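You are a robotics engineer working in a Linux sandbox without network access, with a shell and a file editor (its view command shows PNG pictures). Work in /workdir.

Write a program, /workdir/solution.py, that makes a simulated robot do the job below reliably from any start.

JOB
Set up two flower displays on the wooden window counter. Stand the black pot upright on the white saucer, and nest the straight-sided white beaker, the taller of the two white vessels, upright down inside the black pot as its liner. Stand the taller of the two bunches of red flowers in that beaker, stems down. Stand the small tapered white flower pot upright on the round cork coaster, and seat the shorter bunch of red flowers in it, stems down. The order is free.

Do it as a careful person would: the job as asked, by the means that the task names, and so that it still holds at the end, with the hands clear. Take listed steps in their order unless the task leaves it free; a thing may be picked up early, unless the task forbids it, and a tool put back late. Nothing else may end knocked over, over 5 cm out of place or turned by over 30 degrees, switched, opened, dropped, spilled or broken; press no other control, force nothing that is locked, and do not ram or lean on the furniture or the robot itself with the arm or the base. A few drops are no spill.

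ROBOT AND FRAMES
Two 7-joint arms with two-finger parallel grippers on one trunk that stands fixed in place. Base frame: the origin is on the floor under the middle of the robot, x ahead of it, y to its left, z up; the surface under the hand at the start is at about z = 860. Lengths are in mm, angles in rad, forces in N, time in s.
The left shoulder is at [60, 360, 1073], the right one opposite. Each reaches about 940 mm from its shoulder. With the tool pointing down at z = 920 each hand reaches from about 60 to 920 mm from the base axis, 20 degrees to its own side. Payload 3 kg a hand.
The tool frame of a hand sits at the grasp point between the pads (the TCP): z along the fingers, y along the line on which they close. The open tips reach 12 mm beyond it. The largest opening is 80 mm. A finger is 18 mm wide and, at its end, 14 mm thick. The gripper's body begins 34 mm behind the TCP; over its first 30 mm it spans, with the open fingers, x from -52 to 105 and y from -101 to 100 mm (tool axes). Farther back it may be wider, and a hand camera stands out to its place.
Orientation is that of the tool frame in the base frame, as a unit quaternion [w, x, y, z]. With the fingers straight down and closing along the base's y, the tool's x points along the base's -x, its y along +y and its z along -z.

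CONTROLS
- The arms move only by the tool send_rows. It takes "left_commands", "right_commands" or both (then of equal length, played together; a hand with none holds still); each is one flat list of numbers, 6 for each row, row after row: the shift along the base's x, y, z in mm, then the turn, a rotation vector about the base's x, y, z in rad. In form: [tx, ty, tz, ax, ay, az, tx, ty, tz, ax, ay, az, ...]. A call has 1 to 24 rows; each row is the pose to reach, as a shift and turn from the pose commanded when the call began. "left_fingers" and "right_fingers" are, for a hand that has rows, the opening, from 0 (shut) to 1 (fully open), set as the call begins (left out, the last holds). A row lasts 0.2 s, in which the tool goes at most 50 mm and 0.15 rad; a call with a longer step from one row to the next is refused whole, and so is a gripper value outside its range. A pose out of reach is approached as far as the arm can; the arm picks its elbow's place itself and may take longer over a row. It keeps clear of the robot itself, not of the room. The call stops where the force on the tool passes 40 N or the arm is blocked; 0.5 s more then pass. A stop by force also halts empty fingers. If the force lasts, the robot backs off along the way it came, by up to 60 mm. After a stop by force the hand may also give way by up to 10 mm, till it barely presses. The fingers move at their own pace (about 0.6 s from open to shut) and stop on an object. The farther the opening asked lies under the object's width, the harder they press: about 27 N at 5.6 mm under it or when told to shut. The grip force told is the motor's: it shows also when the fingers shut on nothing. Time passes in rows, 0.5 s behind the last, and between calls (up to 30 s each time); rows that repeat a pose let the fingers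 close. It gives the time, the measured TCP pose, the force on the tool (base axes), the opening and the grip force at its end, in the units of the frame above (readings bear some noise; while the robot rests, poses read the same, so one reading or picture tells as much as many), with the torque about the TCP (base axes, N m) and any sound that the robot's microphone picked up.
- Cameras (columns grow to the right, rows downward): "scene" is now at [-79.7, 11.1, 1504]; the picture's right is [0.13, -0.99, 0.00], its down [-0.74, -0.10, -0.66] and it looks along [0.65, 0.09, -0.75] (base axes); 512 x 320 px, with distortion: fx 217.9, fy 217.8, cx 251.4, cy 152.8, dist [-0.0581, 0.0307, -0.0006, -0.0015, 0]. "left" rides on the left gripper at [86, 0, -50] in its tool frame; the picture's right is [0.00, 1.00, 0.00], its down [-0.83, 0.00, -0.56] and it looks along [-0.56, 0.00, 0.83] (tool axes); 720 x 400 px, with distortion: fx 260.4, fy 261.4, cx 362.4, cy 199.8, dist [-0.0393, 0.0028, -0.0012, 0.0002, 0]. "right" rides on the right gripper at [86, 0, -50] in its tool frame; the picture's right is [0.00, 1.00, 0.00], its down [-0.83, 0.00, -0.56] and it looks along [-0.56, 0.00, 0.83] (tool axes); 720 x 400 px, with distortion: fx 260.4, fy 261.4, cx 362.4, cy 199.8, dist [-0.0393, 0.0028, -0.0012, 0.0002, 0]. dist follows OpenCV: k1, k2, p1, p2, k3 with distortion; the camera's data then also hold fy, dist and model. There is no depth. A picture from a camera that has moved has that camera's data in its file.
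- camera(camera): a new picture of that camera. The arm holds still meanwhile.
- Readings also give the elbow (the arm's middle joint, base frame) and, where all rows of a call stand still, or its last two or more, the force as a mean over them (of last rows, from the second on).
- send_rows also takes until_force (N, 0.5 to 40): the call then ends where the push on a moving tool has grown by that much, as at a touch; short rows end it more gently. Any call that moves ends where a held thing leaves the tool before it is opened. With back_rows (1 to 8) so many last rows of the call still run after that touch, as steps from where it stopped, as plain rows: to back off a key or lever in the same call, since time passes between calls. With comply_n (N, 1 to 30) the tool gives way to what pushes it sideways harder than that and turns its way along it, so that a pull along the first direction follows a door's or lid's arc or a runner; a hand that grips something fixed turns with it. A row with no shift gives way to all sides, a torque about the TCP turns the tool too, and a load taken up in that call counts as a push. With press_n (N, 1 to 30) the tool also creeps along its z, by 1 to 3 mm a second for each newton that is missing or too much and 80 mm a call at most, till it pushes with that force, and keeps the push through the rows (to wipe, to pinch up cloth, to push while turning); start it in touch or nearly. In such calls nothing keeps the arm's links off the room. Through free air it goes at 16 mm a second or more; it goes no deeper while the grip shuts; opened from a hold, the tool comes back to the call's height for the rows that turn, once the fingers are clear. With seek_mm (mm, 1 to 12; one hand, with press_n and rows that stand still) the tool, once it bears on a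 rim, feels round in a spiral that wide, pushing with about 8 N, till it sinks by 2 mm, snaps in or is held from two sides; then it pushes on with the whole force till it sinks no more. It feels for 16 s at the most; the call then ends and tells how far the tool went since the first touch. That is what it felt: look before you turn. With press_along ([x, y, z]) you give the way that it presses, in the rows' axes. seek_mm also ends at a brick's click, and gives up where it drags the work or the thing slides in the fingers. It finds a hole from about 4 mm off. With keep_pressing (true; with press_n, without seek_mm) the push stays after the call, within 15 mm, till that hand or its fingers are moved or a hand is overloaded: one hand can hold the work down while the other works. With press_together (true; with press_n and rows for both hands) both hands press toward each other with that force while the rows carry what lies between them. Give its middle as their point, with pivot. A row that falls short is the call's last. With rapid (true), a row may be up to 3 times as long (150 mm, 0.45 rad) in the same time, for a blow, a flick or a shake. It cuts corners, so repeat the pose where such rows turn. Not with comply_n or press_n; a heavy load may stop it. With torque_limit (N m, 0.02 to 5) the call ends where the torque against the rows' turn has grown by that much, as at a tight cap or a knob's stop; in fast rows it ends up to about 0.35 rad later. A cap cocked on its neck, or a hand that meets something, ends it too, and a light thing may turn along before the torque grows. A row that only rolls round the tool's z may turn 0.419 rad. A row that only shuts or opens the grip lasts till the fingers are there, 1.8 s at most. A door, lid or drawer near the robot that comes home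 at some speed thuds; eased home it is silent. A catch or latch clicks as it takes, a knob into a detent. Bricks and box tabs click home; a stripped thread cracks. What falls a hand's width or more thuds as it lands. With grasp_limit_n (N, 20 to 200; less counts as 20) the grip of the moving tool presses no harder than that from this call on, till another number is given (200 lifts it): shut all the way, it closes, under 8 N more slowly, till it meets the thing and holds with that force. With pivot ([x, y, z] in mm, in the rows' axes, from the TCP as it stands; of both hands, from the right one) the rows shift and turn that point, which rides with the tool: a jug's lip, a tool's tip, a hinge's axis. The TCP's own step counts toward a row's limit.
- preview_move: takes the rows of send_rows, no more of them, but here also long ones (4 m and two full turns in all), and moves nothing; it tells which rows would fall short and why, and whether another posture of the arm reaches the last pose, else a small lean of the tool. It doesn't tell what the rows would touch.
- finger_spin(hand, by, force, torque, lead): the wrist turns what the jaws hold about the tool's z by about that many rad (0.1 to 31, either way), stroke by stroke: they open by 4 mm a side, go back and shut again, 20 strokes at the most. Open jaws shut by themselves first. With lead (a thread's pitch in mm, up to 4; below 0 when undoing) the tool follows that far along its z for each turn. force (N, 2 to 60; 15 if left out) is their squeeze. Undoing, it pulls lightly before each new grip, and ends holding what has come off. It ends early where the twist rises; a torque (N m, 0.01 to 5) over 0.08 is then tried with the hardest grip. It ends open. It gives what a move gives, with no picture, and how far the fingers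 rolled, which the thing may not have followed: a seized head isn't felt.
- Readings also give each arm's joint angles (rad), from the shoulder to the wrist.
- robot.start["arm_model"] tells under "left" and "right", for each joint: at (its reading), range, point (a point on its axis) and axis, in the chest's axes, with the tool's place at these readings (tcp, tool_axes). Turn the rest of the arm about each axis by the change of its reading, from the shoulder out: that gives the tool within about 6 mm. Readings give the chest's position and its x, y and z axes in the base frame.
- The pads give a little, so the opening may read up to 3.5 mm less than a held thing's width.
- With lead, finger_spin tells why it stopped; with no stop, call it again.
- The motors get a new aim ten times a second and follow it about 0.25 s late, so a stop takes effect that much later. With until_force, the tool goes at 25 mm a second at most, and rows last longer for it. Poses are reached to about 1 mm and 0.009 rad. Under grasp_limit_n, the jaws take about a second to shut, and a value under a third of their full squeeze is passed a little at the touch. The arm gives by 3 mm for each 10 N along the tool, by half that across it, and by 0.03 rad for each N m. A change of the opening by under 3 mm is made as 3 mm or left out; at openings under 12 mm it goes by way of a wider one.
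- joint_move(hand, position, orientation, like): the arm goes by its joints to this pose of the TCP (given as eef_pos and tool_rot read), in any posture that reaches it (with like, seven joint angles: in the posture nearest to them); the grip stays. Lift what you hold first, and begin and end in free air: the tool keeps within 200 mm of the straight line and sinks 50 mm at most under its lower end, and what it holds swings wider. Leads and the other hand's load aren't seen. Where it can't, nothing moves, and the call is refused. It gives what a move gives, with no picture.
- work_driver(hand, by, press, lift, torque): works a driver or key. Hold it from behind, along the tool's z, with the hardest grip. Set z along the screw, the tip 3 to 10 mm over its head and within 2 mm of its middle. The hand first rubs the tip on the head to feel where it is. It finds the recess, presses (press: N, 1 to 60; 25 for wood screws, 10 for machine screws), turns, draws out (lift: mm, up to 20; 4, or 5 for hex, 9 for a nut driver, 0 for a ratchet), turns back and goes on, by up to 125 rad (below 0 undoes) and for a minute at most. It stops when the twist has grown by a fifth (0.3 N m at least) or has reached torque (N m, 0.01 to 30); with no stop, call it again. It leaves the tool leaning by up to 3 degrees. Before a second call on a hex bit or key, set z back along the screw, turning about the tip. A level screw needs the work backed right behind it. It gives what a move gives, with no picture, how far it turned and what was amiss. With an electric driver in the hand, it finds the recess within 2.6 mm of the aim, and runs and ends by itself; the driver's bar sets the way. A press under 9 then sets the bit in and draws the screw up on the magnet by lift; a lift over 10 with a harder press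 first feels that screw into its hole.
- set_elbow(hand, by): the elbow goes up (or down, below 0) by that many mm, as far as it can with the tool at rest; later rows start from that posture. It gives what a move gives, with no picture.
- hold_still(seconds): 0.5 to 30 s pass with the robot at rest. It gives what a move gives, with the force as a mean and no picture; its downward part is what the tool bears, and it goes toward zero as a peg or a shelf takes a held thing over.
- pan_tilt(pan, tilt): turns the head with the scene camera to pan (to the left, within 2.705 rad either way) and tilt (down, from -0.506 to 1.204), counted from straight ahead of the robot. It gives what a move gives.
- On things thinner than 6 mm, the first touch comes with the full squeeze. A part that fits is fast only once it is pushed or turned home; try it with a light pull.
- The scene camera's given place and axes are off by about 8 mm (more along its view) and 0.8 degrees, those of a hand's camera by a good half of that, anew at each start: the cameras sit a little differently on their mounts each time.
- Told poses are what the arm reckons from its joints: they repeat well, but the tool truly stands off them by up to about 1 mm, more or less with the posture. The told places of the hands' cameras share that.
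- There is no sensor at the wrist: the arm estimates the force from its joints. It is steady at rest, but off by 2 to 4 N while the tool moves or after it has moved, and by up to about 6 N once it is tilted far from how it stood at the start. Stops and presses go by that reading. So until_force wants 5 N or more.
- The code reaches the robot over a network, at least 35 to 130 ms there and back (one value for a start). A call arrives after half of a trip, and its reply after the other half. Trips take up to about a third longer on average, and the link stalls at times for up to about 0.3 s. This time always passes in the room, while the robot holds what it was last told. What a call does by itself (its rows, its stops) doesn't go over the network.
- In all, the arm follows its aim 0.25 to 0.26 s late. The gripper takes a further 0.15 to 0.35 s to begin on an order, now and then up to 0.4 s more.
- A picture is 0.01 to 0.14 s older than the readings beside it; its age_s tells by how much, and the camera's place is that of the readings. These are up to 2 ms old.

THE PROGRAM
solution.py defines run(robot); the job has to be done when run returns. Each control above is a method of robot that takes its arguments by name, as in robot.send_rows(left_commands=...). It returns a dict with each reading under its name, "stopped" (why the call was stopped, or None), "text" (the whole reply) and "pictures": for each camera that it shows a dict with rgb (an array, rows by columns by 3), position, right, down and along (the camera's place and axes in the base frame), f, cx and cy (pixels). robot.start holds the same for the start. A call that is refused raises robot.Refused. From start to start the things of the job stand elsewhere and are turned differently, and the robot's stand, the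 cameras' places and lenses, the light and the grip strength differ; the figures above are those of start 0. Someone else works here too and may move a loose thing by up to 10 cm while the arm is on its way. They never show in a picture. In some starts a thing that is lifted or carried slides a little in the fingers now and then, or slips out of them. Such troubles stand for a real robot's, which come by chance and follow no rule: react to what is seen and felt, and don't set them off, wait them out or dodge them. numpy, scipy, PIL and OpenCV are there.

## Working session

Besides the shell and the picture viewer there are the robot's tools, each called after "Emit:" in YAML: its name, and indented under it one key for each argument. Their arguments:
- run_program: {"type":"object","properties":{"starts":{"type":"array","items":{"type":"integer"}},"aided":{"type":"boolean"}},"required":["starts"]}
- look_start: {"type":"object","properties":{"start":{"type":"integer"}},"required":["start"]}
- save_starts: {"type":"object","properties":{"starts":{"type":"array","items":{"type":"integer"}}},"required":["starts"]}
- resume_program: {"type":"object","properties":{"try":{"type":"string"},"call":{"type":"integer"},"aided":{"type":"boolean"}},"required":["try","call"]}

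Start 0 reads:
clock: 0.0
left_eef_pos: [630.6, 277.5, 1199.8]
left_tool_rot: [0.0, 0.001, 1.0, 0.0]
left_wrist_force: [0.0, 0.0, 0.0]
left_moment: [0.0, 0.0, 0.0]
left_gripper_width: 80.0
left_finger_force: 0.0
left_joint angles: [0.07, 0.044, 0.077, 1.682, -0.003, 1.415, 0.145]
left_elbow: [156.1, 346.8, 1385.0]
right_eef_pos: [599.1, -150.9, 1179.0]
right_tool_rot: [-0.002, 0.002, 1.0, 0.0]
right_wrist_force: [0.0, 0.0, 0.0]
right_moment: [0.0, 0.0, 0.0]
right_gripper_width: 80.0
right_finger_force: 0.0
right_joint angles: [0.29, 0.049, 0.082, 1.73, -0.002, 1.367, 0.375]
right_elbow: [152.0, -326.0, 1384.9]
chest position: [0.2, -0.1, 1073.0]
chest axes: [[1.0, -0.0002, 0.0], [0.0002, 1.0, 0.0], [0.0, 0.0, 1.0]]
head pan, tilt: [0.131, 0.85]
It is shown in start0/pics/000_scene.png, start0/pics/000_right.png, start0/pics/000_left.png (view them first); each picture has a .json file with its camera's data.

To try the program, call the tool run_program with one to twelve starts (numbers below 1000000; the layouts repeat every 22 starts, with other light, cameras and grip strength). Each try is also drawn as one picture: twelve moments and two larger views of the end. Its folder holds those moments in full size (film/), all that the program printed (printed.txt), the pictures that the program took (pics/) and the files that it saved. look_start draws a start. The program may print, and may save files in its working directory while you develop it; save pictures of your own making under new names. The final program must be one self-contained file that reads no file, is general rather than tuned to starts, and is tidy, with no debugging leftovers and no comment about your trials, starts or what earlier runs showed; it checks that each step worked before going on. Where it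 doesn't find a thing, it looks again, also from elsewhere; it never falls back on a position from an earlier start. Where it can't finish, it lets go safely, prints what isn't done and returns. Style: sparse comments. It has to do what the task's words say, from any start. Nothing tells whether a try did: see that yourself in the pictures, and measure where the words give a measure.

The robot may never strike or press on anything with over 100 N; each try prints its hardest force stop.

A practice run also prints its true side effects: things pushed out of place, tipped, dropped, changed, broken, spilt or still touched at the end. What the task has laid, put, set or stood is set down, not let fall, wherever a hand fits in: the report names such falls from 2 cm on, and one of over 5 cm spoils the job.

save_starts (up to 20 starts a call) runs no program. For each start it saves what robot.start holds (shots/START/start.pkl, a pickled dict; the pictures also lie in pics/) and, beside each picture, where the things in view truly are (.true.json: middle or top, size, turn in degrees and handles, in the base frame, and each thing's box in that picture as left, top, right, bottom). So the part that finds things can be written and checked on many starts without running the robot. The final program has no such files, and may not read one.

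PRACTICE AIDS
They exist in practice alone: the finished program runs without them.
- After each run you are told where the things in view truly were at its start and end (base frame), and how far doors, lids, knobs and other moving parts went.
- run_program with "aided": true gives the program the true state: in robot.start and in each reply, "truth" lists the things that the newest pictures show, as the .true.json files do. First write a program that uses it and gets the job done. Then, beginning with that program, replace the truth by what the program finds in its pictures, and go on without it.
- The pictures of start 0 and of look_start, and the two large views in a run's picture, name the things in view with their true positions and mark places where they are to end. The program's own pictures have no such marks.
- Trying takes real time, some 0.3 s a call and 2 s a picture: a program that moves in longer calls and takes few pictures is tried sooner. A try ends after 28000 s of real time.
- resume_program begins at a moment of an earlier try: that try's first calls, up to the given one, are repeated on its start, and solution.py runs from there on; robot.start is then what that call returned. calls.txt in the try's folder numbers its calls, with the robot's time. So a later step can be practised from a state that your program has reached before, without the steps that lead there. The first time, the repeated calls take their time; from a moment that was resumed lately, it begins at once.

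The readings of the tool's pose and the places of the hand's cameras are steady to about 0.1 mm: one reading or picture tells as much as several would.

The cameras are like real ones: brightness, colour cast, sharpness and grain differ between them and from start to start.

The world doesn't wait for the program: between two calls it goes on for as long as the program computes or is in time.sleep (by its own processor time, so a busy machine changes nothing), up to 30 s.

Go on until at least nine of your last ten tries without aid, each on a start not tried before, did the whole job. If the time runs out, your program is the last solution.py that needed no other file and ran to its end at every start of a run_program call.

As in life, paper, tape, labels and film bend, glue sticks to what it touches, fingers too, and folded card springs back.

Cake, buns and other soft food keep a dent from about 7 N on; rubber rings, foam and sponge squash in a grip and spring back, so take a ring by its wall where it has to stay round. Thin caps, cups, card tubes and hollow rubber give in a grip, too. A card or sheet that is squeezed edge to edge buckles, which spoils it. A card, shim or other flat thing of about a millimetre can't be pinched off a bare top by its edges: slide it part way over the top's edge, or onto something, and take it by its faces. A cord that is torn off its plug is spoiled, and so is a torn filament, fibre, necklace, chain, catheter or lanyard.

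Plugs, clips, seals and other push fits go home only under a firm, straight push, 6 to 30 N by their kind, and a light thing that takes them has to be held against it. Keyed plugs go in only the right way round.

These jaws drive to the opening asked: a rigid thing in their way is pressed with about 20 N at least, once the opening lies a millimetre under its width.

```bash
cd /workdir; ls -laR . | head -50; for f in start0/pics/*.json; do echo $f; cat $f; echo; done; nproc; free -g; python3 -V; pip list 2>/dev/null | head -80
```

```text
.:
total 16
drwxr-xr-x  4 agent agent 4096 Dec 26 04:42 .
drwxr-xr-x 22 root  root  4096 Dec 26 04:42 ..
drwxr-xr-x  2 agent agent 4096 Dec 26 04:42 pics
drwxr-xr-x  3 agent agent 4096 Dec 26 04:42 start0

./pics:
total 8
drwxr-xr-x 2 agent agent 4096 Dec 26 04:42 .
drwxr-xr-x 4 agent agent 4096 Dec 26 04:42 ..

./start0:
total 12
drwxr-xr-x 3 agent agent 4096 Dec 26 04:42 .
drwxr-xr-x 4 agent agent 4096 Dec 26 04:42 ..
drwxr-xr-x 2 agent agent 4096 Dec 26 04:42 pics

./start0/pics:
total 1052
drwxr-xr-x 2 agent agent   4096 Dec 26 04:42 .
drwxr-xr-x 3 agent agent   4096 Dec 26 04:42 ..
-rw-r--r-- 1 agent agent    274 Jan  1  1970 000_left.json
-rw-r--r-- 1 agent agent 403229 Jan  1  1970 000_left.png
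-rw-r--r-- 1 agent agent    274 Jan  1  1970 000_right.json
-rw-r--r-- 1 agent agent 424969 Jan  1  1970 000_right.png
-rw-r--r-- 1 agent agent    273 Jan  1  1970 000_scene.json
-rw-r--r-- 1 agent agent 222387 Jan  1  1970 000_scene.png
start0/pics/000_left.json
{"position": [543.9, 277.4, 1250.8], "right": [0.0013, 1.0, -0.0012], "down": [0.8269, -0.0004, 0.5623], "along": [0.5623, -0.0017, -0.8269], "f": 260.4, "cx": 362.4, "cy": 199.8, "fy": 261.4, "dist": [-0.0393, 0.0028, -0.0012, 0.0002, 0], "model": "radial", "age_s": 0.046}
start0/pics/000_right.json
{"position": [514.2, -150.6, 1230.7], "right": [0.003, 1.0, -0.0002], "down": [0.8285, -0.0024, 0.5601], "along": [0.5601, -0.0019, -0.8285], "f": 260.4, "cx": 362.4, "cy": 199.8, "fy": 261.4, "dist": [-0.0393, 0.0028, -0.0012, 0.0002, 0], "model": "radial", "age_s": 0.022}
start0/pics/000_scene.json
{"position": [-79.7, 11.1, 1504.0], "right": [0.1305, -0.9915, 0.0], "down": [-0.745, -0.098, -0.6598], "along": [0.6541, 0.0861, -0.7515], "f": 217.9, "cx": 251.4, "cy": 152.8, "fy": 217.8, "dist": [-0.0581, 0.0307, -0.0006, -0.0015, 0], "model": "radial", "age_s": 0.029}
2
               total        used        free      shared  buff/cache   available
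Mem:               3           0           3           0           0           3
Swap:              0           0           0
Python 3.13.15
```

View /workdir/start0/pics/000_scene.png

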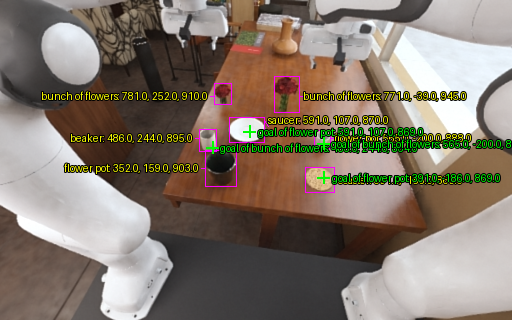

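View /workdir/start0/pics/000_left.png

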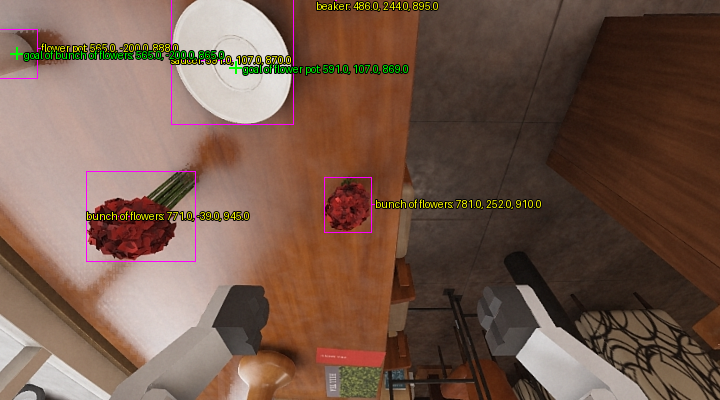

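View /workdir/start0/pics/000_right.png

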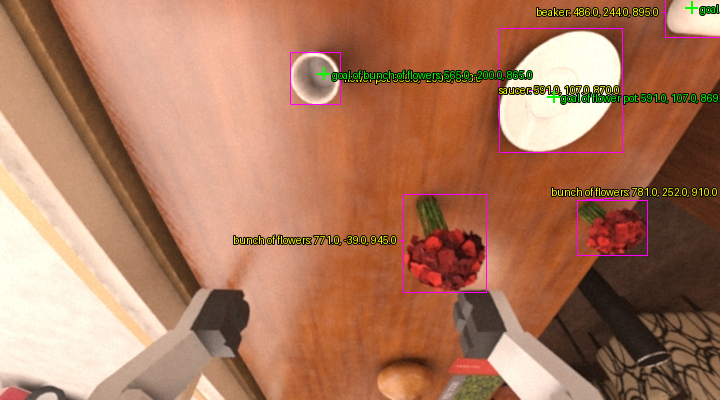

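Emit:
save_starts:
  starts: [0,1,2,3,4,5,6,7,8,9,10,11,12,13,14,15,16,17,18,19]

```text
shots/0: start.pkl, pics/000_scene.true.json, pics/000_right.true.json, pics/000_left.true.json
shots/1: start.pkl, pics/000_scene.true.json, pics/000_right.true.json, pics/000_left.true.json
shots/2: start.pkl, pics/000_scene.true.json, pics/000_right.true.json, pics/000_left.true.json
shots/3: start.pkl, pics/000_scene.true.json, pics/000_right.true.json, pics/000_left.true.json
shots/4: start.pkl, pics/000_scene.true.json, pics/000_right.true.json, pics/000_left.true.json
shots/5: start.pkl, pics/000_scene.true.json, pics/000_right.true.json, pics/000_left.true.json
shots/6: start.pkl, pics/000_scene.true.json, pics/000_right.true.json, pics/000_left.true.json
shots/7: start.pkl, pics/000_scene.true.json, pics/000_right.true.json, pics/000_left.true.json
shots/8: start.pkl, pics/000_scene.true.json, pics/000_right.true.json, pics/000_left.true.json
shots/9: start.pkl, pics/000_scene.true.json, pics/000_right.true.json, pics/000_left.true.json
shots/10: start.pkl, pics/000_scene.true.json, pics/000_right.true.json, pics/000_left.true.json
shots/11: start.pkl, pics/000_scene.true.json, pics/000_right.true.json, pics/000_left.true.json
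shots/12: start.pkl, pics/000_scene.true.json, pics/000_right.true.json, pics/000_left.true.json
shots/13: start.pkl, pics/000_scene.true.json, pics/000_right.true.json, pics/000_left.true.json
shots/14: start.pkl, pics/000_scene.true.json, pics/000_right.true.json, pics/000_left.true.json
shots/15: start.pkl, pics/000_scene.true.json, pics/000_right.true.json, pics/000_left.true.json
shots/16: start.pkl, pics/000_scene.true.json, pics/000_right.true.json, pics/000_left.true.json
shots/17: start.pkl, pics/000_scene.true.json, pics/000_right.true.json, pics/000_left.true.json
shots/18: start.pkl, pics/000_scene.true.json, pics/000_right.true.json, pics/000_left.true.json
shots/19: start.pkl, pics/000_scene.true.json, pics/000_right.true.json, pics/000_left.true.json
```

```bash
cd /workdir; python3 -c "
import numpy, scipy, cv2, PIL; print(numpy.__version__, scipy.__version__, cv2.__version__, PIL.__version__)
import pkgutil; print(sorted(m.name for m in pkgutil.iter_modules() if 'site-packages' in str(m.module_finder)))"; which gcc g++ cc
```

```text
2.3.5 1.16.1 4.12.0 12.3.0
['OpenGL', 'PIL', 'absl', 'etils', 'fsspec', 'glfw', 'importlib_resources', 'mujoco', 'numpy', 'scipy', 'typing_extensions', 'zipp']which: no gcc in (/usr/local/sbin:/usr/local/bin:/usr/sbin:/usr/bin:/sbin:/bin)
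which: no g++ in (/usr/local/sbin:/usr/local/bin:/usr/sbin:/usr/bin:/sbin:/bin)
which: no cc in (/usr/local/sbin:/usr/local/bin:/usr/sbin:/usr/bin:/sbin:/bin)
```

```bash
cd /workdir; cat shots/0/pics/000_scene.true.json; echo; python3 -c "
import pickle
d=pickle.load(open('shots/0/start.pkl','rb'))
for k,v in d.items():
    if k=='pictures':
        for c,p in v.items(): print(c,{a:(b.shape if a=='rgb' else b) for a,b in p.items()})
    else: print(k,repr(v))
"; ls shots/0/pics
```

```text
{"time_s": 0.0, "things": [{"name": "flower pot", "centre": [352.0, 159.0, 903.0], "size": [100.0, 95.0, 85.0], "yaw": 95.0, "tilt": 0, "foot_top_z": [860.0, 945.0], "box": [205, 150, 236, 186]}, {"name": "saucer", "centre": [591.0, 107.0, 870.0], "size": [150.0, 148.0, 20.0], "yaw": 174.0, "tilt": 0, "foot_top_z": [860.0, 880.0], "box": [229, 117, 264, 142]}, {"name": "beaker", "centre": [486.0, 244.0, 895.0], "size": [58.0, 58.0, 70.0], "yaw": 43.0, "tilt": 0, "foot_top_z": [860.0, 930.0], "box": [199, 129, 216, 151]}, {"name": "bunch of flowers", "centre": [771.0, -39.0, 945.0], "size": [108.0, 89.0, 170.0], "yaw": -83.0, "tilt": 0, "foot_top_z": [860.0, 1030.0], "box": [274, 76, 299, 112]}, {"name": "shelf cup", "top": [486.0, 244.0, 864.0], "size": [38.0, 38.0], "yaw": 43.0}, {"name": "flower pot", "centre": [565.0, -200.0, 888.0], "size": [54.0, 51.0, 55.0], "yaw": -159.0, "tilt": 0, "foot_top_z": [860.0, 915.0], "box": [314, 130, 330, 148]}, {"name": "coaster", "centre": [391.0, -186.0, 863.0], "size": [100.0, 100.0, 6.0], "yaw": 170.0, "tilt": 0, "foot_top_z": [860.0, 866.0], "box": [305, 167, 334, 192]}, {"name": "bunch of flowers", "centre": [781.0, 252.0, 910.0], "size": [84.0, 68.0, 99.0], "yaw": 145.0, "tilt": 0, "foot_top_z": [860.0, 959.0], "box": [214, 83, 231, 104]},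 {"name": "flowers red pot", "top": [565.0, -200.0, 865.0], "size": [28.0, 28.0], "yaw": -159.0}]}
stopped None
text 'clock: 0.0\nleft_eef_pos: [630.6, 277.5, 1199.8]\nleft_tool_rot: [0.0, 0.001, 1.0, 0.0]\nleft_wrist_force: [0.0, 0.0, 0.0]\nleft_moment: [0.0, 0.0, 0.0]\nleft_gripper_width: 80.0\nleft_finger_force: 0.0\nleft_joint angles: [0.07, 0.044, 0.077, 1.682, -0.003, 1.415, 0.145]\nleft_elbow: [156.1, 346.8, 1385.0]\nright_eef_pos: [599.1, -150.9, 1179.0]\nright_tool_rot: [-0.002, 0.002, 1.0, 0.0]\nright_wrist_force: [0.0, 0.0, 0.0]\nright_moment: [0.0, 0.0, 0.0]\nright_gripper_width: 80.0\nright_finger_force: 0.0\nright_joint angles: [0.29, 0.049, 0.082, 1.73, -0.002, 1.367, 0.375]\nright_elbow: [152.0, -326.0, 1384.9]\nchest position: [0.2, -0.1, 1073.0]\nchest axes: [[1.0, -0.0002, 0.0], [0.0002, 1.0, 0.0], [0.0, 0.0, 1.0]]\nhead pan, tilt: [0.131, 0.85]'
clock 0.0
left_eef_pos [630.6, 277.5, 1199.8]
left_tool_rot [0.0, 0.001, 1.0, 0.0]
left_wrist_force [0.0, 0.0, 0.0]
left_moment [0.0, 0.0, 0.0]
left_gripper_width 80.0
left_finger_force 0.0
left_joint angles [0.07, 0.044, 0.077, 1.682, -0.003, 1.415, 0.145]
left_elbow [156.1, 346.8, 1385.0]
right_eef_pos [599.1, -150.9, 1179.0]
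right_tool_rot [-0.002, 0.002, 1.0, 0.0]
right_wrist_force [0.0, 0.0, 0.0]
right_moment [0.0, 0.0, 0.0]
right_gripper_width 80.0
right_finger_force 0.0
right_joint angles [0.29, 0.049, 0.082, 1.73, -0.002, 1.367, 0.375]
right_elbow [152.0, -326.0, 1384.9]
chest position [0.2, -0.1, 1073.0]
chest axes [[1.0, -0.0002, 0.0], [0.0002, 1.0, 0.0], [0.0, 0.0, 1.0]]
head pan, tilt [0.131, 0.85]
scene {'position': array([ -79.7,   11.1, 1504. ]), 'right': array([ 0.1305, -0.9915,  0.    ]), 'down': array([-0.745 , -0.098 , -0.6598]), 'along': array([ 0.6541,  0.0861, -0.7515]), 'f': 217.9, 'cx': 251.4, 'cy': 152.8, 'fy': 217.8, 'dist': array([-0.0581,  0.0307, -0.0006, -0.0015,  0.    ]), 'model': 'radial', 'age_s': 0.029, 'rgb': (320, 512, 3)}
right {'position': array([ 514.2, -150.6, 1230.7]), 'right': array([ 3.e-03,  1.e+00, -2.e-04]), 'down': array([ 0.8285, -0.0024,  0.5601]), 'along': array([ 0.5601, -0.0019, -0.8285]), 'f': 260.4, 'cx': 362.4, 'cy': 199.8, 'fy': 261.4, 'dist': array([-0.0393,  0.0028, -0.0012,  0.0002,  0.    ]), 'model': 'radial', 'age_s': 0.022, 'rgb': (400, 720, 3)}
left {'position': array([ 543.9,  277.4, 1250.8]), 'right': array([ 0.0013,  1.    , -0.0012]), 'down': array([ 8.269e-01, -4.000e-04,  5.623e-01]), 'along': array([ 0.5623, -0.0017, -0.8269]), 'f': 260.4, 'cx': 362.4, 'cy': 199.8, 'fy': 261.4, 'dist': array([-0.0393,  0.0028, -0.0012,  0.0002,  0.    ]), 'model': 'radial', 'age_s': 0.046, 'rgb': (400, 720, 3)}
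arm_model {'left': {'at': [0.06929, 0.04416, 0.07592, 1.68232, -0.00279, 1.41511, 0.14416], 'range': [[-2.86234, 2.86234], [-1.72788, 1.72788], [-2.86234, 2.86234], [0.10472, 3.03687], [-2.86234, 2.86234], [-0.57596, 3.12414], [-3.64774, 2.07694]], 'point': [[60.0, 360.0, 0.0], [60.0, 360.0, 0.0], [73.9, 359.0, 315.7], [155.5, 347.1, 312.1], [543.5, 290.4, 334.0], [543.5, 290.4, 334.0], [630.6, 277.6, 227.0]], 'axis': [[0.0, 0.0, -1.0], [0.0692, 0.9976, 0.0], [-0.0441, 0.0031, -0.999], [0.1447, 0.9895, -0.0034], [-0.9774, 0.1434, 0.155], [0.1451, 0.9894, -0.0006], [0.0, 0.0006, 1.0]], 'slides': [False, False, False, False, False, False, False], 'tcp': [630.6, 277.5, 127.0], 'tool_axes': [[-1.0, 0.0014, 0.0], [0.0014, 1.0, -0.0006], [0.0, -0.0006, -1.0]]}, 'right': {'at': [0.29025, 0.04939, 0.08151, 1.72875, -0.00244, 1.36624, 0.37525], 'range': [[-2.86234, 2.86234], [-1.72788, 1.72788], [-2.86234, 2.86234], [0.10472, 3.03687], [-2.86234, 2.86234], [-0.57596, 3.12414], [-3.64774, 2.07694]], 'point': [[60.0, -360.0, 0.0], [60.0, -360.0, 0.0], [74.9, -355.5, 315.6], [151.7, -325.6, 311.6], [517.7, -183.0, 313.3], [517.7, -183.0, 313.3], [599.3, -150.9, 206.0]], 'axis': [[0.0, 0.0, 1.0], [-0.2862, 0.9582, 0.0], [0.0473, 0.0141, 0.9988], [-0.3632, 0.9317, 0.004], [0.9115, 0.3562, -0.2058], [-0.3636, 0.9315, 0.0017], [-0.0031, 0.0006, -1.0]], 'slides': [False, False, False, False, False, False, False], 'tcp': [599.0, -150.9, 106.0], 'tool_axes': [[-1.0, 0.0031, 0.0031], [0.0031, 1.0, 0.0006], [-0.0031, 0.0006, -1.0]]}}
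000_left.json
000_left.png
000_left.true.json
000_right.json
000_right.png
000_right.true.json
000_scene.json
000_scene.png
000_scene.true.json
```

Emit:
save_starts:
  starts: [20,21,22,23,24,25,26,27,28,29,30,31,32,33,34,35,36,37,38,39]

```text
shots/20: start.pkl, pics/000_scene.true.json, pics/000_right.true.json, pics/000_left.true.json
shots/21: start.pkl, pics/000_scene.true.json, pics/000_right.true.json, pics/000_left.true.json
shots/22: start.pkl, pics/000_scene.true.json, pics/000_right.true.json, pics/000_left.true.json
shots/23: start.pkl, pics/000_scene.true.json, pics/000_right.true.json, pics/000_left.true.json
shots/24: start.pkl, pics/000_scene.true.json, pics/000_right.true.json, pics/000_left.true.json
shots/25: start.pkl, pics/000_scene.true.json, pics/000_right.true.json, pics/000_left.true.json
shots/26: start.pkl, pics/000_scene.true.json, pics/000_right.true.json, pics/000_left.true.json
shots/27: start.pkl, pics/000_scene.true.json, pics/000_right.true.json, pics/000_left.true.json
shots/28: start.pkl, pics/000_scene.true.json, pics/000_right.true.json, pics/000_left.true.json
shots/29: start.pkl, pics/000_scene.true.json, pics/000_right.true.json, pics/000_left.true.json
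shots/30: start.pkl, pics/000_scene.true.json, pics/000_right.true.json, pics/000_left.true.json
shots/31: start.pkl, pics/000_scene.true.json, pics/000_right.true.json, pics/000_left.true.json
shots/32: start.pkl, pics/000_scene.true.json, pics/000_right.true.json, pics/000_left.true.json
shots/33: start.pkl, pics/000_scene.true.json, pics/000_right.true.json, pics/000_left.true.json
shots/34: start.pkl, pics/000_scene.true.json, pics/000_right.true.json, pics/000_left.true.json
shots/35: start.pkl, pics/000_scene.true.json, pics/000_right.true.json, pics/000_left.true.json
shots/36: start.pkl, pics/000_scene.true.json, pics/000_right.true.json, pics/000_left.true.json
shots/37: start.pkl, pics/000_scene.true.json, pics/000_right.true.json, pics/000_left.true.json
shots/38: start.pkl, pics/000_scene.true.json, pics/000_right.true.json, pics/000_left.true.json
shots/39: start.pkl, pics/000_scene.true.json, pics/000_right.true.json, pics/000_left.true.json
```

```bash
cd /workdir; mkdir -p dev; cat > dev/ov.py <<'E'
import json,pickle,numpy as np,cv2,glob
for s in range(40):
    th={}
    for c in ('scene','left','right'):
        for t in json.load(open(f'shots/{s}/pics/000_{c}.true.json'))['things']:
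            if 'centre' in t: th[(t['name'],tuple(t['size']))]=t
    d=pickle.load(open(f'shots/{s}/start.pkl','rb'))
    print(s, 'L',d['left_eef_pos'],'R',d['right_eef_pos'],d['head pan, tilt'],d['chest position'])
    for k in sorted(th): t=th[k]; print('    ',k,t['centre'],t['yaw'],t['tilt'],t['foot_top_z'])
E
python3 dev/ov.py | head -220
python3 - <<'E'
import pickle,numpy as np,cv2
ims=[pickle.load(open(f'/workdir/shots/{s}/start.pkl','rb'))['pictures']['scene']['rgb'] for s in range(24)]
for k in range(2):
    g=np.vstack([np.hstack(ims[k*12+r*3:k*12+r*3+3]) for r in range(4)])
    cv2.imwrite(f'/workdir/dev/scenes{k}.png',g[:,:,::-1])
E
```

```text
0 L [630.6, 277.5, 1199.8] R [599.1, -150.9, 1179.0] [0.131, 0.85] [0.2, -0.1, 1073.0]
     ('beaker', (58.0, 58.0, 70.0)) [486.0, 244.0, 895.0] 43.0 0 [860.0, 930.0]
     ('bunch of flowers', (84.0, 68.0, 99.0)) [781.0, 252.0, 910.0] 145.0 0 [860.0, 959.0]
     ('bunch of flowers', (108.0, 89.0, 170.0)) [771.0, -39.0, 945.0] -83.0 0 [860.0, 1030.0]
     ('coaster', (100.0, 100.0, 6.0)) [391.0, -186.0, 863.0] 170.0 0 [860.0, 866.0]
     ('flower pot', (54.0, 51.0, 55.0)) [565.0, -200.0, 888.0] -159.0 0 [860.0, 915.0]
     ('flower pot', (100.0, 95.0, 85.0)) [352.0, 159.0, 903.0] 95.0 0 [860.0, 945.0]
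     ('saucer', (150.0, 148.0, 20.0)) [591.0, 107.0, 870.0] 174.0 0 [860.0, 880.0]
1 L [558.1, 13.7, 1261.1] R [503.9, -361.0, 1169.6] [0.024, 0.737] [-0.1, -0.3, 1073.0]
     ('beaker', (58.0, 58.0, 70.0)) [500.0, 95.0, 895.0] 21.0 0 [860.0, 930.0]
     ('bunch of flowers', (84.0, 68.0, 99.0)) [916.0, -134.0, 910.0] -62.0 0 [860.0, 959.0]
     ('bunch of flowers', (108.0, 89.0, 170.0)) [935.0, -366.0, 945.0] 50.0 0 [860.0, 1030.0]
     ('coaster', (100.0, 100.0, 6.0)) [320.0, -17.0, 863.0] -41.0 0 [860.0, 866.0]
     ('flower pot', (54.0, 51.0, 55.0)) [485.0, -398.0, 888.0] -12.0 0 [860.0, 915.0]
     ('flower pot', (100.0, 95.0, 85.0)) [373.0, -160.0, 903.0] 78.0 0 [860.0, 945.0]
     ('saucer', (150.0, 148.0, 20.0)) [626.0, -188.0, 870.0] 174.0 0 [860.0, 880.0]
2 L [483.8, 33.7, 1172.2] R [411.2, -432.6, 1160.8] [-0.182, 0.637] [0.2, -0.1, 1073.0]
     ('beaker', (58.0, 58.0, 70.0)) [583.0, -173.0, 895.0] 136.0 0 [860.0, 930.0]
     ('bunch of flowers', (84.0, 68.0, 99.0)) [810.0, 18.0, 910.0] 1.0 0 [860.0, 959.0]
     ('bunch of flowers', (108.0, 89.0, 170.0)) [995.0, -345.0, 945.0] -150.0 0 [860.0, 1030.0]
     ('coaster', (100.0, 100.0, 6.0)) [486.0, -307.0, 863.0] 2.0 0 [860.0, 866.0]
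     ('flower pot', (54.0, 51.0, 55.0)) [794.0, -378.0, 888.0] 107.0 0 [860.0, 915.0]
     ('flower pot', (100.0, 95.0, 85.0)) [400.0, -119.0, 903.0] 0.0 0 [860.0, 945.0]
     ('saucer', (150.0, 148.0, 20.0)) [798.0, -228.0, 870.0] 62.0 0 [860.0, 880.0]
3 L [557.4, 68.2, 1244.1] R [441.7, -272.2, 1164.9] [-0.031, 0.813] [-0.2, -0.0, 1073.1]
     ('beaker', (58.0, 58.0, 70.0)) [669.0, -2.0, 895.0] 0.0 0 [860.0, 930.0]
     ('bunch of flowers', (84.0, 68.0, 99.0)) [928.0, 53.0, 910.0] 167.0 0 [860.0, 959.0]
     ('bunch of flowers', (108.0, 89.0, 170.0)) [874.0, -189.0, 945.0] 67.0 0 [860.0, 1030.0]
     ('coaster', (100.0, 100.0, 6.0)) [342.0, -184.0, 863.0] 84.0 0 [860.0, 866.0]
     ('flower pot', (54.0, 51.0, 55.0)) [700.0, -351.0, 888.0] -90.0 0 [860.0, 915.0]
     ('flower pot', (100.0, 95.0, 85.0)) [428.0, 6.0, 903.0] 107.0 0 [860.0, 945.0]
     ('saucer', (150.0, 148.0, 20.0)) [705.0, -153.0, 870.0] -11.0 0 [860.0, 880.0]
4 L [569.7, 137.6, 1161.3] R [505.8, -318.2, 1205.3] [0.038, 0.819] [-0.0, -0.2, 1073.1]
     ('beaker', (58.0, 58.0, 70.0)) [524.0, 25.0, 895.0] -129.0 0 [860.0, 930.0]
     ('bunch of flowers', (84.0, 68.0, 99.0)) [891.0, -131.0, 910.0] 163.0 0 [860.0, 959.0]
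     ('bunch of flowers', (108.0, 89.0, 170.0)) [886.0, -318.0, 945.0] 174.0 0 [860.0, 1030.0]
     ('coaster', (100.0, 100.0, 6.0)) [319.0, -142.0, 863.0] 49.0 0 [860.0, 866.0]
     ('flower pot', (54.0, 51.0, 55.0)) [483.0, -334.0, 888.0] -51.0 0 [860.0, 915.0]
     ('flower pot', (100.0, 95.0, 85.0)) [386.0, 84.0, 903.0] -131.0 0 [860.0, 945.0]
     ('saucer', (150.0, 148.0, 20.0)) [672.0, -251.0, 870.0] -138.0 0 [860.0, 880.0]
5 L [628.9, 288.6, 1242.9] R [626.4, -252.1, 1263.4] [-0.166, 0.888] [-0.0, -0.1, 1072.9]
     ('beaker', (58.0, 58.0, 70.0)) [681.0, 267.0, 895.0] -98.0 0 [860.0, 930.0]
     ('bunch of flowers', (84.0, 68.0, 99.0)) [764.0, -42.0, 910.0] 0.0 0 [860.0, 959.0]
     ('bunch of flowers', (108.0, 89.0, 170.0)) [916.0, -210.0, 945.0] -8.0 0 [860.0, 1030.0]
     ('coaster', (100.0, 100.0, 6.0)) [351.0, -175.0, 863.0] 2.0 0 [860.0, 866.0]
     ('flower pot', (54.0, 51.0, 55.0)) [521.0, -47.0, 888.0] -172.0 0 [860.0, 915.0]
     ('flower pot', (100.0, 95.0, 85.0)) [349.0, 220.0, 903.0] -106.0 0 [860.0, 945.0]
     ('saucer', (150.0, 148.0, 20.0)) [576.0, 123.0, 870.0] -111.0 0 [860.0, 880.0]
6 L [512.9, 101.3, 1159.8] R [487.8, -294.7, 1210.1] [-0.215, 0.836] [-0.2, 0.1, 1073.0]
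     ('beaker', (58.0, 58.0, 70.0)) [609.0, 193.0, 895.0] -69.0 0 [860.0, 930.0]
     ('bunch of flowers', (84.0, 68.0, 99.0)) [913.0, 166.0, 910.0] 145.0 0 [860.0, 959.0]
     ('bunch of flowers', (108.0, 89.0, 170.0)) [936.0, -244.0, 945.0] -121.0 0 [860.0, 1030.0]
     ('coaster', (100.0, 100.0, 6.0)) [415.0, -199.0, 863.0] 62.0 0 [860.0, 866.0]
     ('flower pot', (54.0, 51.0, 55.0)) [700.0, -388.0, 888.0] -90.0 0 [860.0, 915.0]
     ('flower pot', (100.0, 95.0, 85.0)) [592.0, -7.0, 903.0] 115.0 0 [860.0, 945.0]
     ('saucer', (150.0, 148.0, 20.0)) [764.0, -158.0, 870.0] 77.0 0 [860.0, 880.0]
7 L [549.1, 253.1, 1219.8] R [587.1, -181.6, 1243.7] [0.187, 0.848] [0.0, -0.0, 1073.2]
     ('beaker', (58.0, 58.0, 70.0)) [545.0, 259.0, 895.0] -34.0 0 [860.0, 930.0]
     ('bunch of flowers', (84.0, 68.0, 99.0)) [926.0, 171.0, 910.0] -23.0 0 [860.0, 959.0]
     ('bunch of flowers', (108.0, 89.0, 170.0)) [809.0, -211.0, 945.0] 111.0 0 [860.0, 1030.0]
     ('coaster', (100.0, 100.0, 6.0)) [344.0, -7.0, 863.0] -14.0 0 [860.0, 866.0]
     ('flower pot', (54.0, 51.0, 55.0)) [514.0, -154.0, 888.0] 75.0 0 [860.0, 915.0]
     ('flower pot', (100.0, 95.0, 85.0)) [703.0, 132.0, 903.0] -138.0 0 [860.0, 945.0]
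     ('saucer', (150.0, 148.0, 20.0)) [636.0, -151.0, 870.0] 87.0 0 [860.0, 880.0]
8 L [449.9, 336.8, 1239.6] R [469.9, -118.3, 1252.7] [0.34, 0.866] [0.1, -0.0, 1073.1]
     ('beaker', (58.0, 58.0, 70.0)) [382.0, 240.0, 895.0] -37.0 0 [860.0, 930.0]
     ('bunch of flowers', (84.0, 68.0, 99.0)) [840.0, 439.0, 910.0] -150.0 0 [860.0, 959.0]
     ('bunch of flowers', (108.0, 89.0, 170.0)) [971.0, 173.0, 945.0] 116.0 0 [860.0, 1030.0]
     ('coaster', (100.0, 100.0, 6.0)) [591.0, -126.0, 863.0] -30.0 0 [860.0, 866.0]
     ('flower pot', (54.0, 51.0, 55.0)) [899.0, 41.0, 888.0] 48.0 0 [860.0, 915.0]
     ('flower pot', (100.0, 95.0, 85.0)) [291.0, 153.0, 903.0] 124.0 0 [860.0, 945.0]
     ('saucer', (150.0, 148.0, 20.0)) [662.0, 110.0, 870.0] 58.0 0 [860.0, 880.0]
9 L [567.6, 142.7, 1265.3] R [536.3, -286.2, 1245.8] [-0.033, 0.759] [0.1, 0.1, 1073.0]
     ('beaker', (58.0, 58.0, 70.0)) [629.0, 143.0, 895.0] -97.0 0 [860.0, 930.0]
     ('bunch of flowers', (84.0, 68.0, 99.0)) [850.0, 122.0, 910.0] -44.0 0 [860.0, 959.0]
     ('bunch of flowers', (108.0, 89.0, 170.0)) [867.0, -198.0, 945.0] -157.0 0 [860.0, 1030.0]
     ('coaster', (100.0, 100.0, 6.0)) [388.0, -235.0, 863.0] -114.0 0 [860.0, 866.0]
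     ('flower pot', (54.0, 51.0, 55.0)) [700.0, -390.0, 888.0] -90.0 0 [860.0, 915.0]
     ('flower pot', (100.0, 95.0, 85.0)) [472.0, -73.0, 903.0] -176.0 0 [860.0, 945.0]
     ('saucer', (150.0, 148.0, 20.0)) [615.0, -224.0, 870.0] 4.0 0 [860.0, 880.0]
10 L [469.0, 259.6, 1164.9] R [513.2, -214.9, 1196.4] [-0.106, 0.742] [0.0, 0.1, 1073.1]
     ('beaker', (58.0, 58.0, 70.0)) [542.0, 111.0, 895.0] 17.0 0 [860.0, 930.0]
     ('bunch of flowers', (84.0, 68.0, 99.0)) [937.0, 96.0, 910.0] 130.0 0 [860.0, 959.0]
     ('bunch of flowers', (108.0, 89.0, 170.0)) [738.0, -178.0, 945.0] -21.0 0 [860.0, 1030.0]
     ('coaster', (100.0, 100.0, 6.0)) [410.0, 118.0, 863.0] 40.0 0 [860.0, 866.0]
     ('flower pot', (54.0, 51.0, 55.0)) [499.0, -236.0, 888.0] -75.0 0 [860.0, 915.0]
     ('flower pot', (100.0, 95.0, 85.0)) [579.0, 231.0, 903.0] -52.0 0 [860.0, 945.0]
     ('saucer', (150.0, 148.0, 20.0)) [546.0, -79.0, 870.0] -40.0 0 [860.0, 880.0]
11 L [490.5, 209.7, 1220.8] R [530.8, -268.4, 1201.4] [-0.279, 0.754] [0.1, 0.0, 1073.0]
     ('beaker', (58.0, 58.0, 70.0)) [743.0, 201.0, 895.0] 79.0 0 [860.0, 930.0]
     ('bunch of flowers', (84.0, 68.0, 99.0)) [813.0, 57.0, 910.0] 78.0 0 [860.0, 959.0]
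     ('bunch of flowers', (108.0, 89.0, 170.0)) [868.0, -200.0, 945.0] -100.0 0 [860.0, 1030.0]
     ('coaster', (100.0, 100.0, 6.0)) [356.0, 86.0, 863.0] 9.0 0 [860.0, 866.0]
     ('flower pot', (54.0, 51.0, 55.0)) [559.0, -226.0, 888.0] -136.0 0 [860.0, 915.0]
     ('flower pot', (100.0, 95.0, 85.0)) [445.0, -146.0, 903.0] 82.0 0 [860.0, 945.0]
     ('saucer', (150.0, 148.0, 20.0)) [611.0, -16.0, 870.0] -99.0 0 [860.0, 880.0]
12 L [657.2, 143.7, 1174.9] R [500.8, -294.4, 1214.1] [-0.168, 0.588] [0.0, -0.1, 1073.0]
     ('beaker', (58.0, 58.0, 70.0)) [751.0, -5.0, 895.0] -45.0 0 [860.0, 930.0]
     ('bunch of flowers', (84.0, 68.0, 99.0)) [855.0, 103.0, 910.0] -159.0 0 [860.0, 959.0]
     ('bunch of flowers', (108.0, 89.0, 170.0)) [957.0, -235.0, 945.0] 109.0 0 [860.0, 1030.0]
     ('coaster', (100.0, 100.0, 6.0)) [471.0, -142.0, 863.0] 54.0 0 [860.0, 866.0]
     ('flower pot', (54.0, 51.0, 55.0)) [750.0, -399.0, 888.0] -90.0 0 [860.0, 915.0]
     ('flower pot', (100.0, 95.0, 85.0)) [726.0, 120.0, 903.0] -112.0 0 [860.0, 945.0]
     ('saucer', (150.0, 148.0, 20.0)) [773.0, -215.0, 870.0] -165.0 0 [860.0, 880.0]
13 L [583.4, 168.0, 1253.1] R [411.6, -351.9, 1243.0] [-0.438, 0.846] [-0.1, -0.0, 1073.0]
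     ('beaker', (58.0, 58.0, 70.0)) [635.0, -32.0, 895.0] 19.0 0 [860.0, 930.0]
     ('bunch of flowers', (84.0, 68.0, 99.0)) [777.0, -138.0, 910.0] 113.0 0 [860.0, 959.0]
     ('bunch of flowers', (108.0, 89.0, 170.0)) [938.0, -120.0, 945.0] -26.0 0 [860.0, 1030.0]
     ('coaster', (100.0, 100.0, 6.0)) [346.0, -79.0, 863.0] 178.0 0 [860.0, 866.0]
     ('flower pot', (54.0, 51.0, 55.0)) [360.0, -391.0, 888.0] -145.0 0 [860.0, 915.0]
     ('flower pot', (100.0, 95.0, 85.0)) [449.0, 83.0, 903.0] -5.0 0 [860.0, 945.0]
     ('saucer', (150.0, 148.0, 20.0)) [599.0, -198.0, 870.0] -159.0 0 [860.0, 880.0]
14 L [573.8, 225.6, 1248.5] R [577.4, -183.8, 1181.2] [-0.129, 0.724] [0.1, 0.1, 1073.0]
     ('beaker', (58.0, 58.0, 70.0)) [718.0, 229.0, 895.0] 11.0 0 [860.0, 930.0]
     ('bunch of flowers', (84.0, 68.0, 99.0)) [833.0, 33.0, 910.0] 78.0 0 [860.0, 959.0]
     ('bunch of flowers', (108.0, 89.0, 170.0)) [849.0, -92.0, 945.0] -12.0 0 [860.0, 1030.0]
     ('coaster', (100.0, 100.0, 6.0)) [401.0, -50.0, 863.0] -90.0 0 [860.0, 866.0]
     ('flower pot', (54.0, 51.0, 55.0)) [692.0, -111.0, 888.0] -88.0 0 [860.0, 915.0]
     ('flower pot', (100.0, 95.0, 85.0)) [410.0, 164.0, 903.0] 58.0 0 [860.0, 945.0]
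     ('saucer', (150.0, 148.0, 20.0)) [556.0, -72.0, 870.0] -167.0 0 [860.0, 880.0]
15 L [548.3, 289.8, 1241.1] R [629.7, -254.5, 1251.9] [0.297, 0.949] [0.1, 0.1, 1073.2]
     ('beaker', (58.0, 58.0, 70.0)) [643.0, 253.0, 895.0] -180.0 0 [860.0, 930.0]
     ('bunch of flowers', (84.0, 68.0, 99.0)) [873.0, 145.0, 910.0] -128.0 0 [860.0, 959.0]
     ('bunch of flowers', (108.0, 89.0, 170.0)) [938.0, -119.0, 945.0] 50.0 0 [860.0, 1030.0]
     ('coaster', (100.0, 100.0, 6.0)) [400.0, -134.0, 863.0] 43.0 0 [860.0, 866.0]
     ('flower pot', (54.0, 51.0, 55.0)) [540.0, -49.0, 888.0] -53.0 0 [860.0, 915.0]
     ('flower pot', (100.0, 95.0, 85.0)) [433.0, 237.0, 903.0] 61.0 0 [860.0, 945.0]
     ('saucer', (150.0, 148.0, 20.0)) [747.0, -148.0, 870.0] -130.0 0 [860.0, 880.0]
16 L [627.7, 149.3, 1191.5] R [519.7, -367.9, 1172.7] [-0.061, 0.796] [0.1, -0.1, 1073.1]
     ('beaker', (58.0, 58.0, 70.0)) [673.0, 71.0, 895.0] 50.0 0 [860.0, 930.0]
     ('bunch of flowers', (84.0, 68.0, 99.0)) [843.0, -2.0, 910.0] -15.0 0 [860.0, 959.0]
     ('bunch of flowers', (108.0, 89.0, 170.0)) [933.0, -299.0, 945.0] -148.0 0 [860.0, 1030.0]
     ('coaster', (100.0, 100.0, 6.0)) [447.0, -191.0, 863.0] 0.0 0 [860.0, 866.0]
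     ('flower pot', (54.0, 51.0, 55.0)) [440.0, -410.0, 888.0] 75.0 0 [860.0, 915.0]
     ('flower pot', (100.0, 95.0, 85.0)) [369.0, 72.0, 903.0] 109.0 0 [860.0, 945.0]
     ('saucer', (150.0, 148.0, 20.0)) [593.0, -404.0, 870.0] -118.0 0 [860.0, 880.0]
17 L [617.1, 187.8, 1212.5] R [590.2, -260.6, 1200.9] [-0.384, 0.682] [-0.3, -0.0, 1073.1]
     ('beaker', (58.0, 58.0, 70.0)) [906.0, 72.0, 895.0] 103.0 0 [860.0, 930.0]
     ('bunch of flowers', (84.0, 68.0, 99.0)) [891.0, 166.0, 910.0] 14.0 0 [860.0, 959.0]
     ('bunch of flowers', (108.0, 89.0, 170.0)) [898.0, -247.0, 945.0] 127.0 0 [860.0, 1030.0]
     ('coaster', (100.0, 100.0, 6.0)) [419.0, -217.0, 863.0] 74.0 0 [860.0, 866.0]
     ('flower pot', (54.0, 51.0, 55.0)) [597.0, -247.0, 888.0] -4.0 0 [860.0, 915.0]
     ('flower pot', (100.0, 95.0, 85.0)) [468.0, 21.0, 903.0] 10.0 0 [860.0, 945.0]
     ('saucer', (150.0, 148.0, 20.0)) [729.0, -191.0, 870.0] -87.0 0 [860.0, 880.0]
18 L [629.1, 187.4, 1243.1] R [583.2, -287.3, 1215.6] [0.037, 0.607] [0.1, -0.0, 1072.9]
     ('beaker', (58.0, 58.0, 70.0)) [647.0, 101.0, 895.0] -141.0 0 [860.0, 930.0]
     ('bunch of flowers', (84.0, 68.0, 99.0)) [900.0, 80.0, 910.0] -131.0 0 [860.0, 959.0]
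     ('bunch of flowers', (108.0, 89.0, 170.0)) [880.0, -317.0, 945.0] -168.0 0 [860.0, 1030.0]
     ('coaster', (100.0, 100.0, 6.0)) [460.0, -189.0, 863.0] 15.0 0 [860.0, 866.0]
     ('flower pot', (54.0, 51.0, 55.0)) [735.0, -257.0, 888.0] -57.0 0 [860.0, 915.0]
     ('flower pot', (100.0, 95.0, 85.0)) [607.0, -118.0, 903.0] -102.0 0 [860.0, 945.0]
     ('saucer', (150.0, 148.0, 20.0)) [901.0, -151.0, 870.0] -158.0 0 [860.0, 880.0]
19 L [485.2, -3.8, 1172.1] R [383.9, -445.9, 1170.4] [-0.368, 0.723] [-0.1, -0.0, 1073.0]
     ('beaker', (58.0, 58.0, 70.0)) [630.0, -107.0, 895.0] 47.0 0 [860.0, 930.0]
     ('bunch of flowers', (84.0, 68.0, 99.0)) [929.0, -274.0, 910.0] 104.0 0 [860.0, 959.0]
     ('bunch of flowers', (108.0, 89.0, 170.0)) [850.0, -461.0, 945.0] -90.0 0 [860.0, 1030.0]
     ('coaster', (100.0, 100.0, 6.0)) [364.0, -181.0, 863.0] -8.0 0 [860.0, 866.0]
     ('flower pot', (54.0, 51.0, 55.0)) [650.0, -540.0, 888.0] -90.0 0 [860.0, 915.0]
     ('flower pot', (100.0, 95.0, 85.0)) [506.0, -257.0, 903.0] 63.0 0 [860.0, 945.0]
     ('saucer', (150.0, 148.0, 20.0)) [699.0, -341.0, 870.0] 107.0 0 [860.0, 880.0]
20 L [572.5, 47.0, 1190.8] R [424.4, -406.2, 1201.0] [-0.171, 0.616] [-0.3, 0.0, 1073.1]
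     ('beaker', (58.0, 58.0, 70.0)) [754.0, -144.0, 895.0] 178.0 0 [860.0, 930.0]
     ('bunch of flowers', (84.0, 68.0, 99.0)) [775.0, 81.0, 910.0] 17.0 0 [860.0, 959.0]
     ('bunch of flowers', (108.0, 89.0, 170.0)) [987.0, -302.0, 945.0] 114.0 0 [860.0, 1030.0]
     ('coaster', (100.0, 100.0, 6.0)) [378.0, -314.0, 863.0] 103.0 0 [860.0, 866.0]
     ('flower pot', (54.0, 51.0, 55.0)) [781.0, -387.0, 888.0] -176.0 0 [860.0, 915.0]
     ('flower pot', (100.0, 95.0, 85.0)) [465.0, -36.0, 903.0] -159.0 0 [860.0, 945.0]
     ('saucer', (150.0, 148.0, 20.0)) [546.0, -200.0, 870.0] -90.0 0 [860.0, 880.0]
21 L [482.4, 185.6, 1209.0] R [475.5, -269.1, 1189.2] [-0.04, 0.693] [-0.0, 0.0, 1073.0]
     ('beaker', (58.0, 58.0, 70.0)) [662.0, 178.0, 895.0] -36.0 0 [860.0, 930.0]
     ('bunch of flowers', (84.0, 68.0, 99.0)) [838.0, 72.0, 910.0] -92.0 0 [860.0, 959.0]
     ('bunch of flowers', (108.0, 89.0, 170.0)) [970.0, -205.0, 945.0] -161.0 0 [860.0, 1030.0]
     ('coaster', (100.0, 100.0, 6.0)) [550.0, -250.0, 863.0] 177.0 0 [860.0, 866.0]
     ('flower pot', (54.0, 51.0, 55.0)) [714.0, -313.0, 888.0] -89.0 0 [860.0, 915.0]
     ('flower pot', (100.0, 95.0, 85.0)) [511.0, 73.0, 903.0] -150.0 0 [860.0, 945.0]
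     ('saucer', (150.0, 148.0, 20.0)) [733.0, -184.0, 870.0] 78.0 0 [860.0, 880.0]
22 L [585.0, 357.3, 1244.9] R [501.4, -184.1, 1218.0] [-0.178, 0.681] [-0.1, -0.1, 1073.1]
     ('beaker', (58.0, 58.0, 70.0)) [486.0, 244.0, 895.0] 43.0 0 [860.0, 930.0]
     ('bunch of flowers', (84.0, 68.0, 99.0)) [781.0, 252.0, 910.0] 145.0 0 [860.0, 959.0]
     ('bunch of flowers', (108.0, 89.0, 170.0)) [771.0, -39.0, 945.0] -83.0 0 [860.0, 1030.0]
     ('coaster', (100.0, 100.0, 6.0)) [391.0, -186.0, 863.0] 170.0 0 [860.0, 866.0]
     ('flower pot', (54.0, 51.0, 55.0)) [565.0, -200.0, 888.0] -159.0 0 [860.0, 915.0]
     ('flower pot', (100.0, 95.0, 85.0)) [352.0, 159.0, 903.0] 95.0 0 [860.0, 945.0]
     ('saucer', (150.0, 148.0, 20.0)) [591.0, 107.0, 870.0] 174.0 0 [860.0, 880.0]
23 L [553.2, 85.6, 1162.4] R [488.1, -376.1, 1164.1] [-0.243, 0.785] [0.0, 0.0, 1073.0]
     ('beaker', (58.0, 58.0, 70.0)) [500.0, 95.0, 895.0] 21.0 0 [860.0, 930.0]
     ('bunch of flowers', (84.0, 68.0, 99.0)) [916.0, -134.0, 910.0] -62.0 0 [860.0, 959.0]
     ('bunch of flowers', (108.0, 89.0, 170.0)) [935.0, -366.0, 945.0] 50.0 0 [860.0, 1030.0]
     ('coaster', (100.0, 100.0, 6.0)) [320.0, -17.0, 863.0] -41.0 0 [860.0, 866.0]
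     ('flower pot', (54.0, 51.0, 55.0)) [485.0, -398.0, 888.0] -12.0 0 [860.0, 915.0]
     ('flower pot', (100.0, 95.0, 85.0)) [373.0, -160.0, 903.0] 78.0 0 [860.0, 945.0]
     ('saucer', (150.0, 148.0, 20.0)) [626.0, -188.0, 870.0] 174.0 0 [860.0, 880.0]
24 L [333.3, 42.0, 1160.3] R [435.9, -455.9, 1216.1] [-0.164, 0.675] [0.1, -0.1, 1072.9]
     ('beaker', (58.0, 58.0, 70.0)) [583.0, -173.0, 895.0] 136.0 0 [860.0, 930.0]
     ('bunch of flowers', (84.0, 68.0, 99.0)) [810.0, 18.0, 910.0] 1.0 0 [860.0, 959.0]
     ('bunch of flowers', (108.0, 89.0, 170.0)) [995.0, -345.0, 945.0] -150.0 0 [860.0, 1030.0]
     ('coaster', (100.0, 100.0, 6.0)) [486.0, -307.0, 863.0] 2.0 0 [860.0, 866.0]
     ('flower pot', (54.0, 51.0, 55.0)) [794.0, -378.0, 888.0] 107.0 0 [860.0, 915.0]
     ('flower pot', (100.0, 95.0, 85.0)) [400.0, -119.0, 903.0] 0.0 0 [860.0, 945.0]
     ('saucer', (150.0, 148.0, 20.0)) [798.0, -228.0, 870.0] 62.0 0 [860.0, 880.0]
25 L [677.1, 162.8, 1173.0] R [517.0, -354.8, 1157.6] [-0.035, 0.761] [0.2, 0.1, 1072.9]
     ('beaker', (58.0, 58.0, 70.0)) [669.0, -2.0, 895.0] 0.0 0 [860.0, 930.0]
     ('bunch of flowers', (84.0, 68.0, 99.0)) [928.0, 53.0, 910.0] 167.0 0 [860.0, 959.0]
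     ('bunch of flowers', (108.0, 89.0, 170.0)) [874.0, -188.0, 945.0] 67.0 0 [860.0, 1030.0]
     ('coaster', (100.0, 100.0, 6.0)) [342.0, -184.0, 863.0] 84.0 0 [860.0, 866.0]
     ('flower pot', (54.0, 51.0, 55.0)) [700.0, -351.0, 888.0] -90.0 0 [860.0, 915.0]
     ('flower pot', (100.0, 95.0, 85.0)) [428.0, 6.0, 903.0] 107.0 0 [860.0, 945.0]
     ('saucer', (150.0, 148.0, 20.0)) [705.0, -153.0, 870.0] -11.0 0 [860.0, 880.0]
26 L [554.1, 80.8, 1243.0] R [494.2, -399.8, 1221.1] [-0.216, 0.805] [-0.2, -0.1, 1073.1]
     ('beaker', (58.0, 58.0, 70.0)) [524.0, 25.0, 895.0] -129.0 0 [860.0, 930.0]
     ('bunch of flowers', (84.0, 68.0, 99.0)) [891.0, -131.0, 910.0] 163.0 0 [860.0, 959.0]
     ('bunch of flowers', (108.0, 89.0, 170.0)) [886.0, -318.0, 945.0] 174.0 0 [860.0, 1030.0]
     ('coaster', (100.0, 100.0, 6.0)) [319.0, -142.0, 863.0] 49.0 0 [860.0, 866.0]
     ('flower pot', (54.0, 51.0, 55.0)) [483.0, -334.0, 888.0] -51.0 0 [860.0, 915.0]
     ('flower pot', (100.0, 95.0, 85.0)) [386.0, 84.0, 903.0] -131.0 0 [860.0, 945.0]
     ('saucer', (150.0, 148.0, 20.0)) [672.0, -251.0, 870.0] -138.0 0 [860.0, 880.0]
27 L [578.9, 367.7, 1248.9] R [496.2, -177.3, 1190.0] [0.354, 0.796] [0.0, -0.0, 1073.1]
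     ('beaker', (58.0, 58.0, 70.0)) [681.0, 267.0, 895.0] -98.0 0 [860.0, 930.0]
     ('bunch of flowers', (84.0, 68.0, 99.0)) [764.0, -42.0, 910.0] 0.0 0 [860.0, 959.0]
     ('bunch of flowers', (108.0, 89.0, 170.0)) [916.0, -210.0, 945.0] -8.0 0 [860.0, 1030.0]Exception ignored on flushing sys.stdout:
BrokenPipeError: [Errno 32] Broken pipe
```

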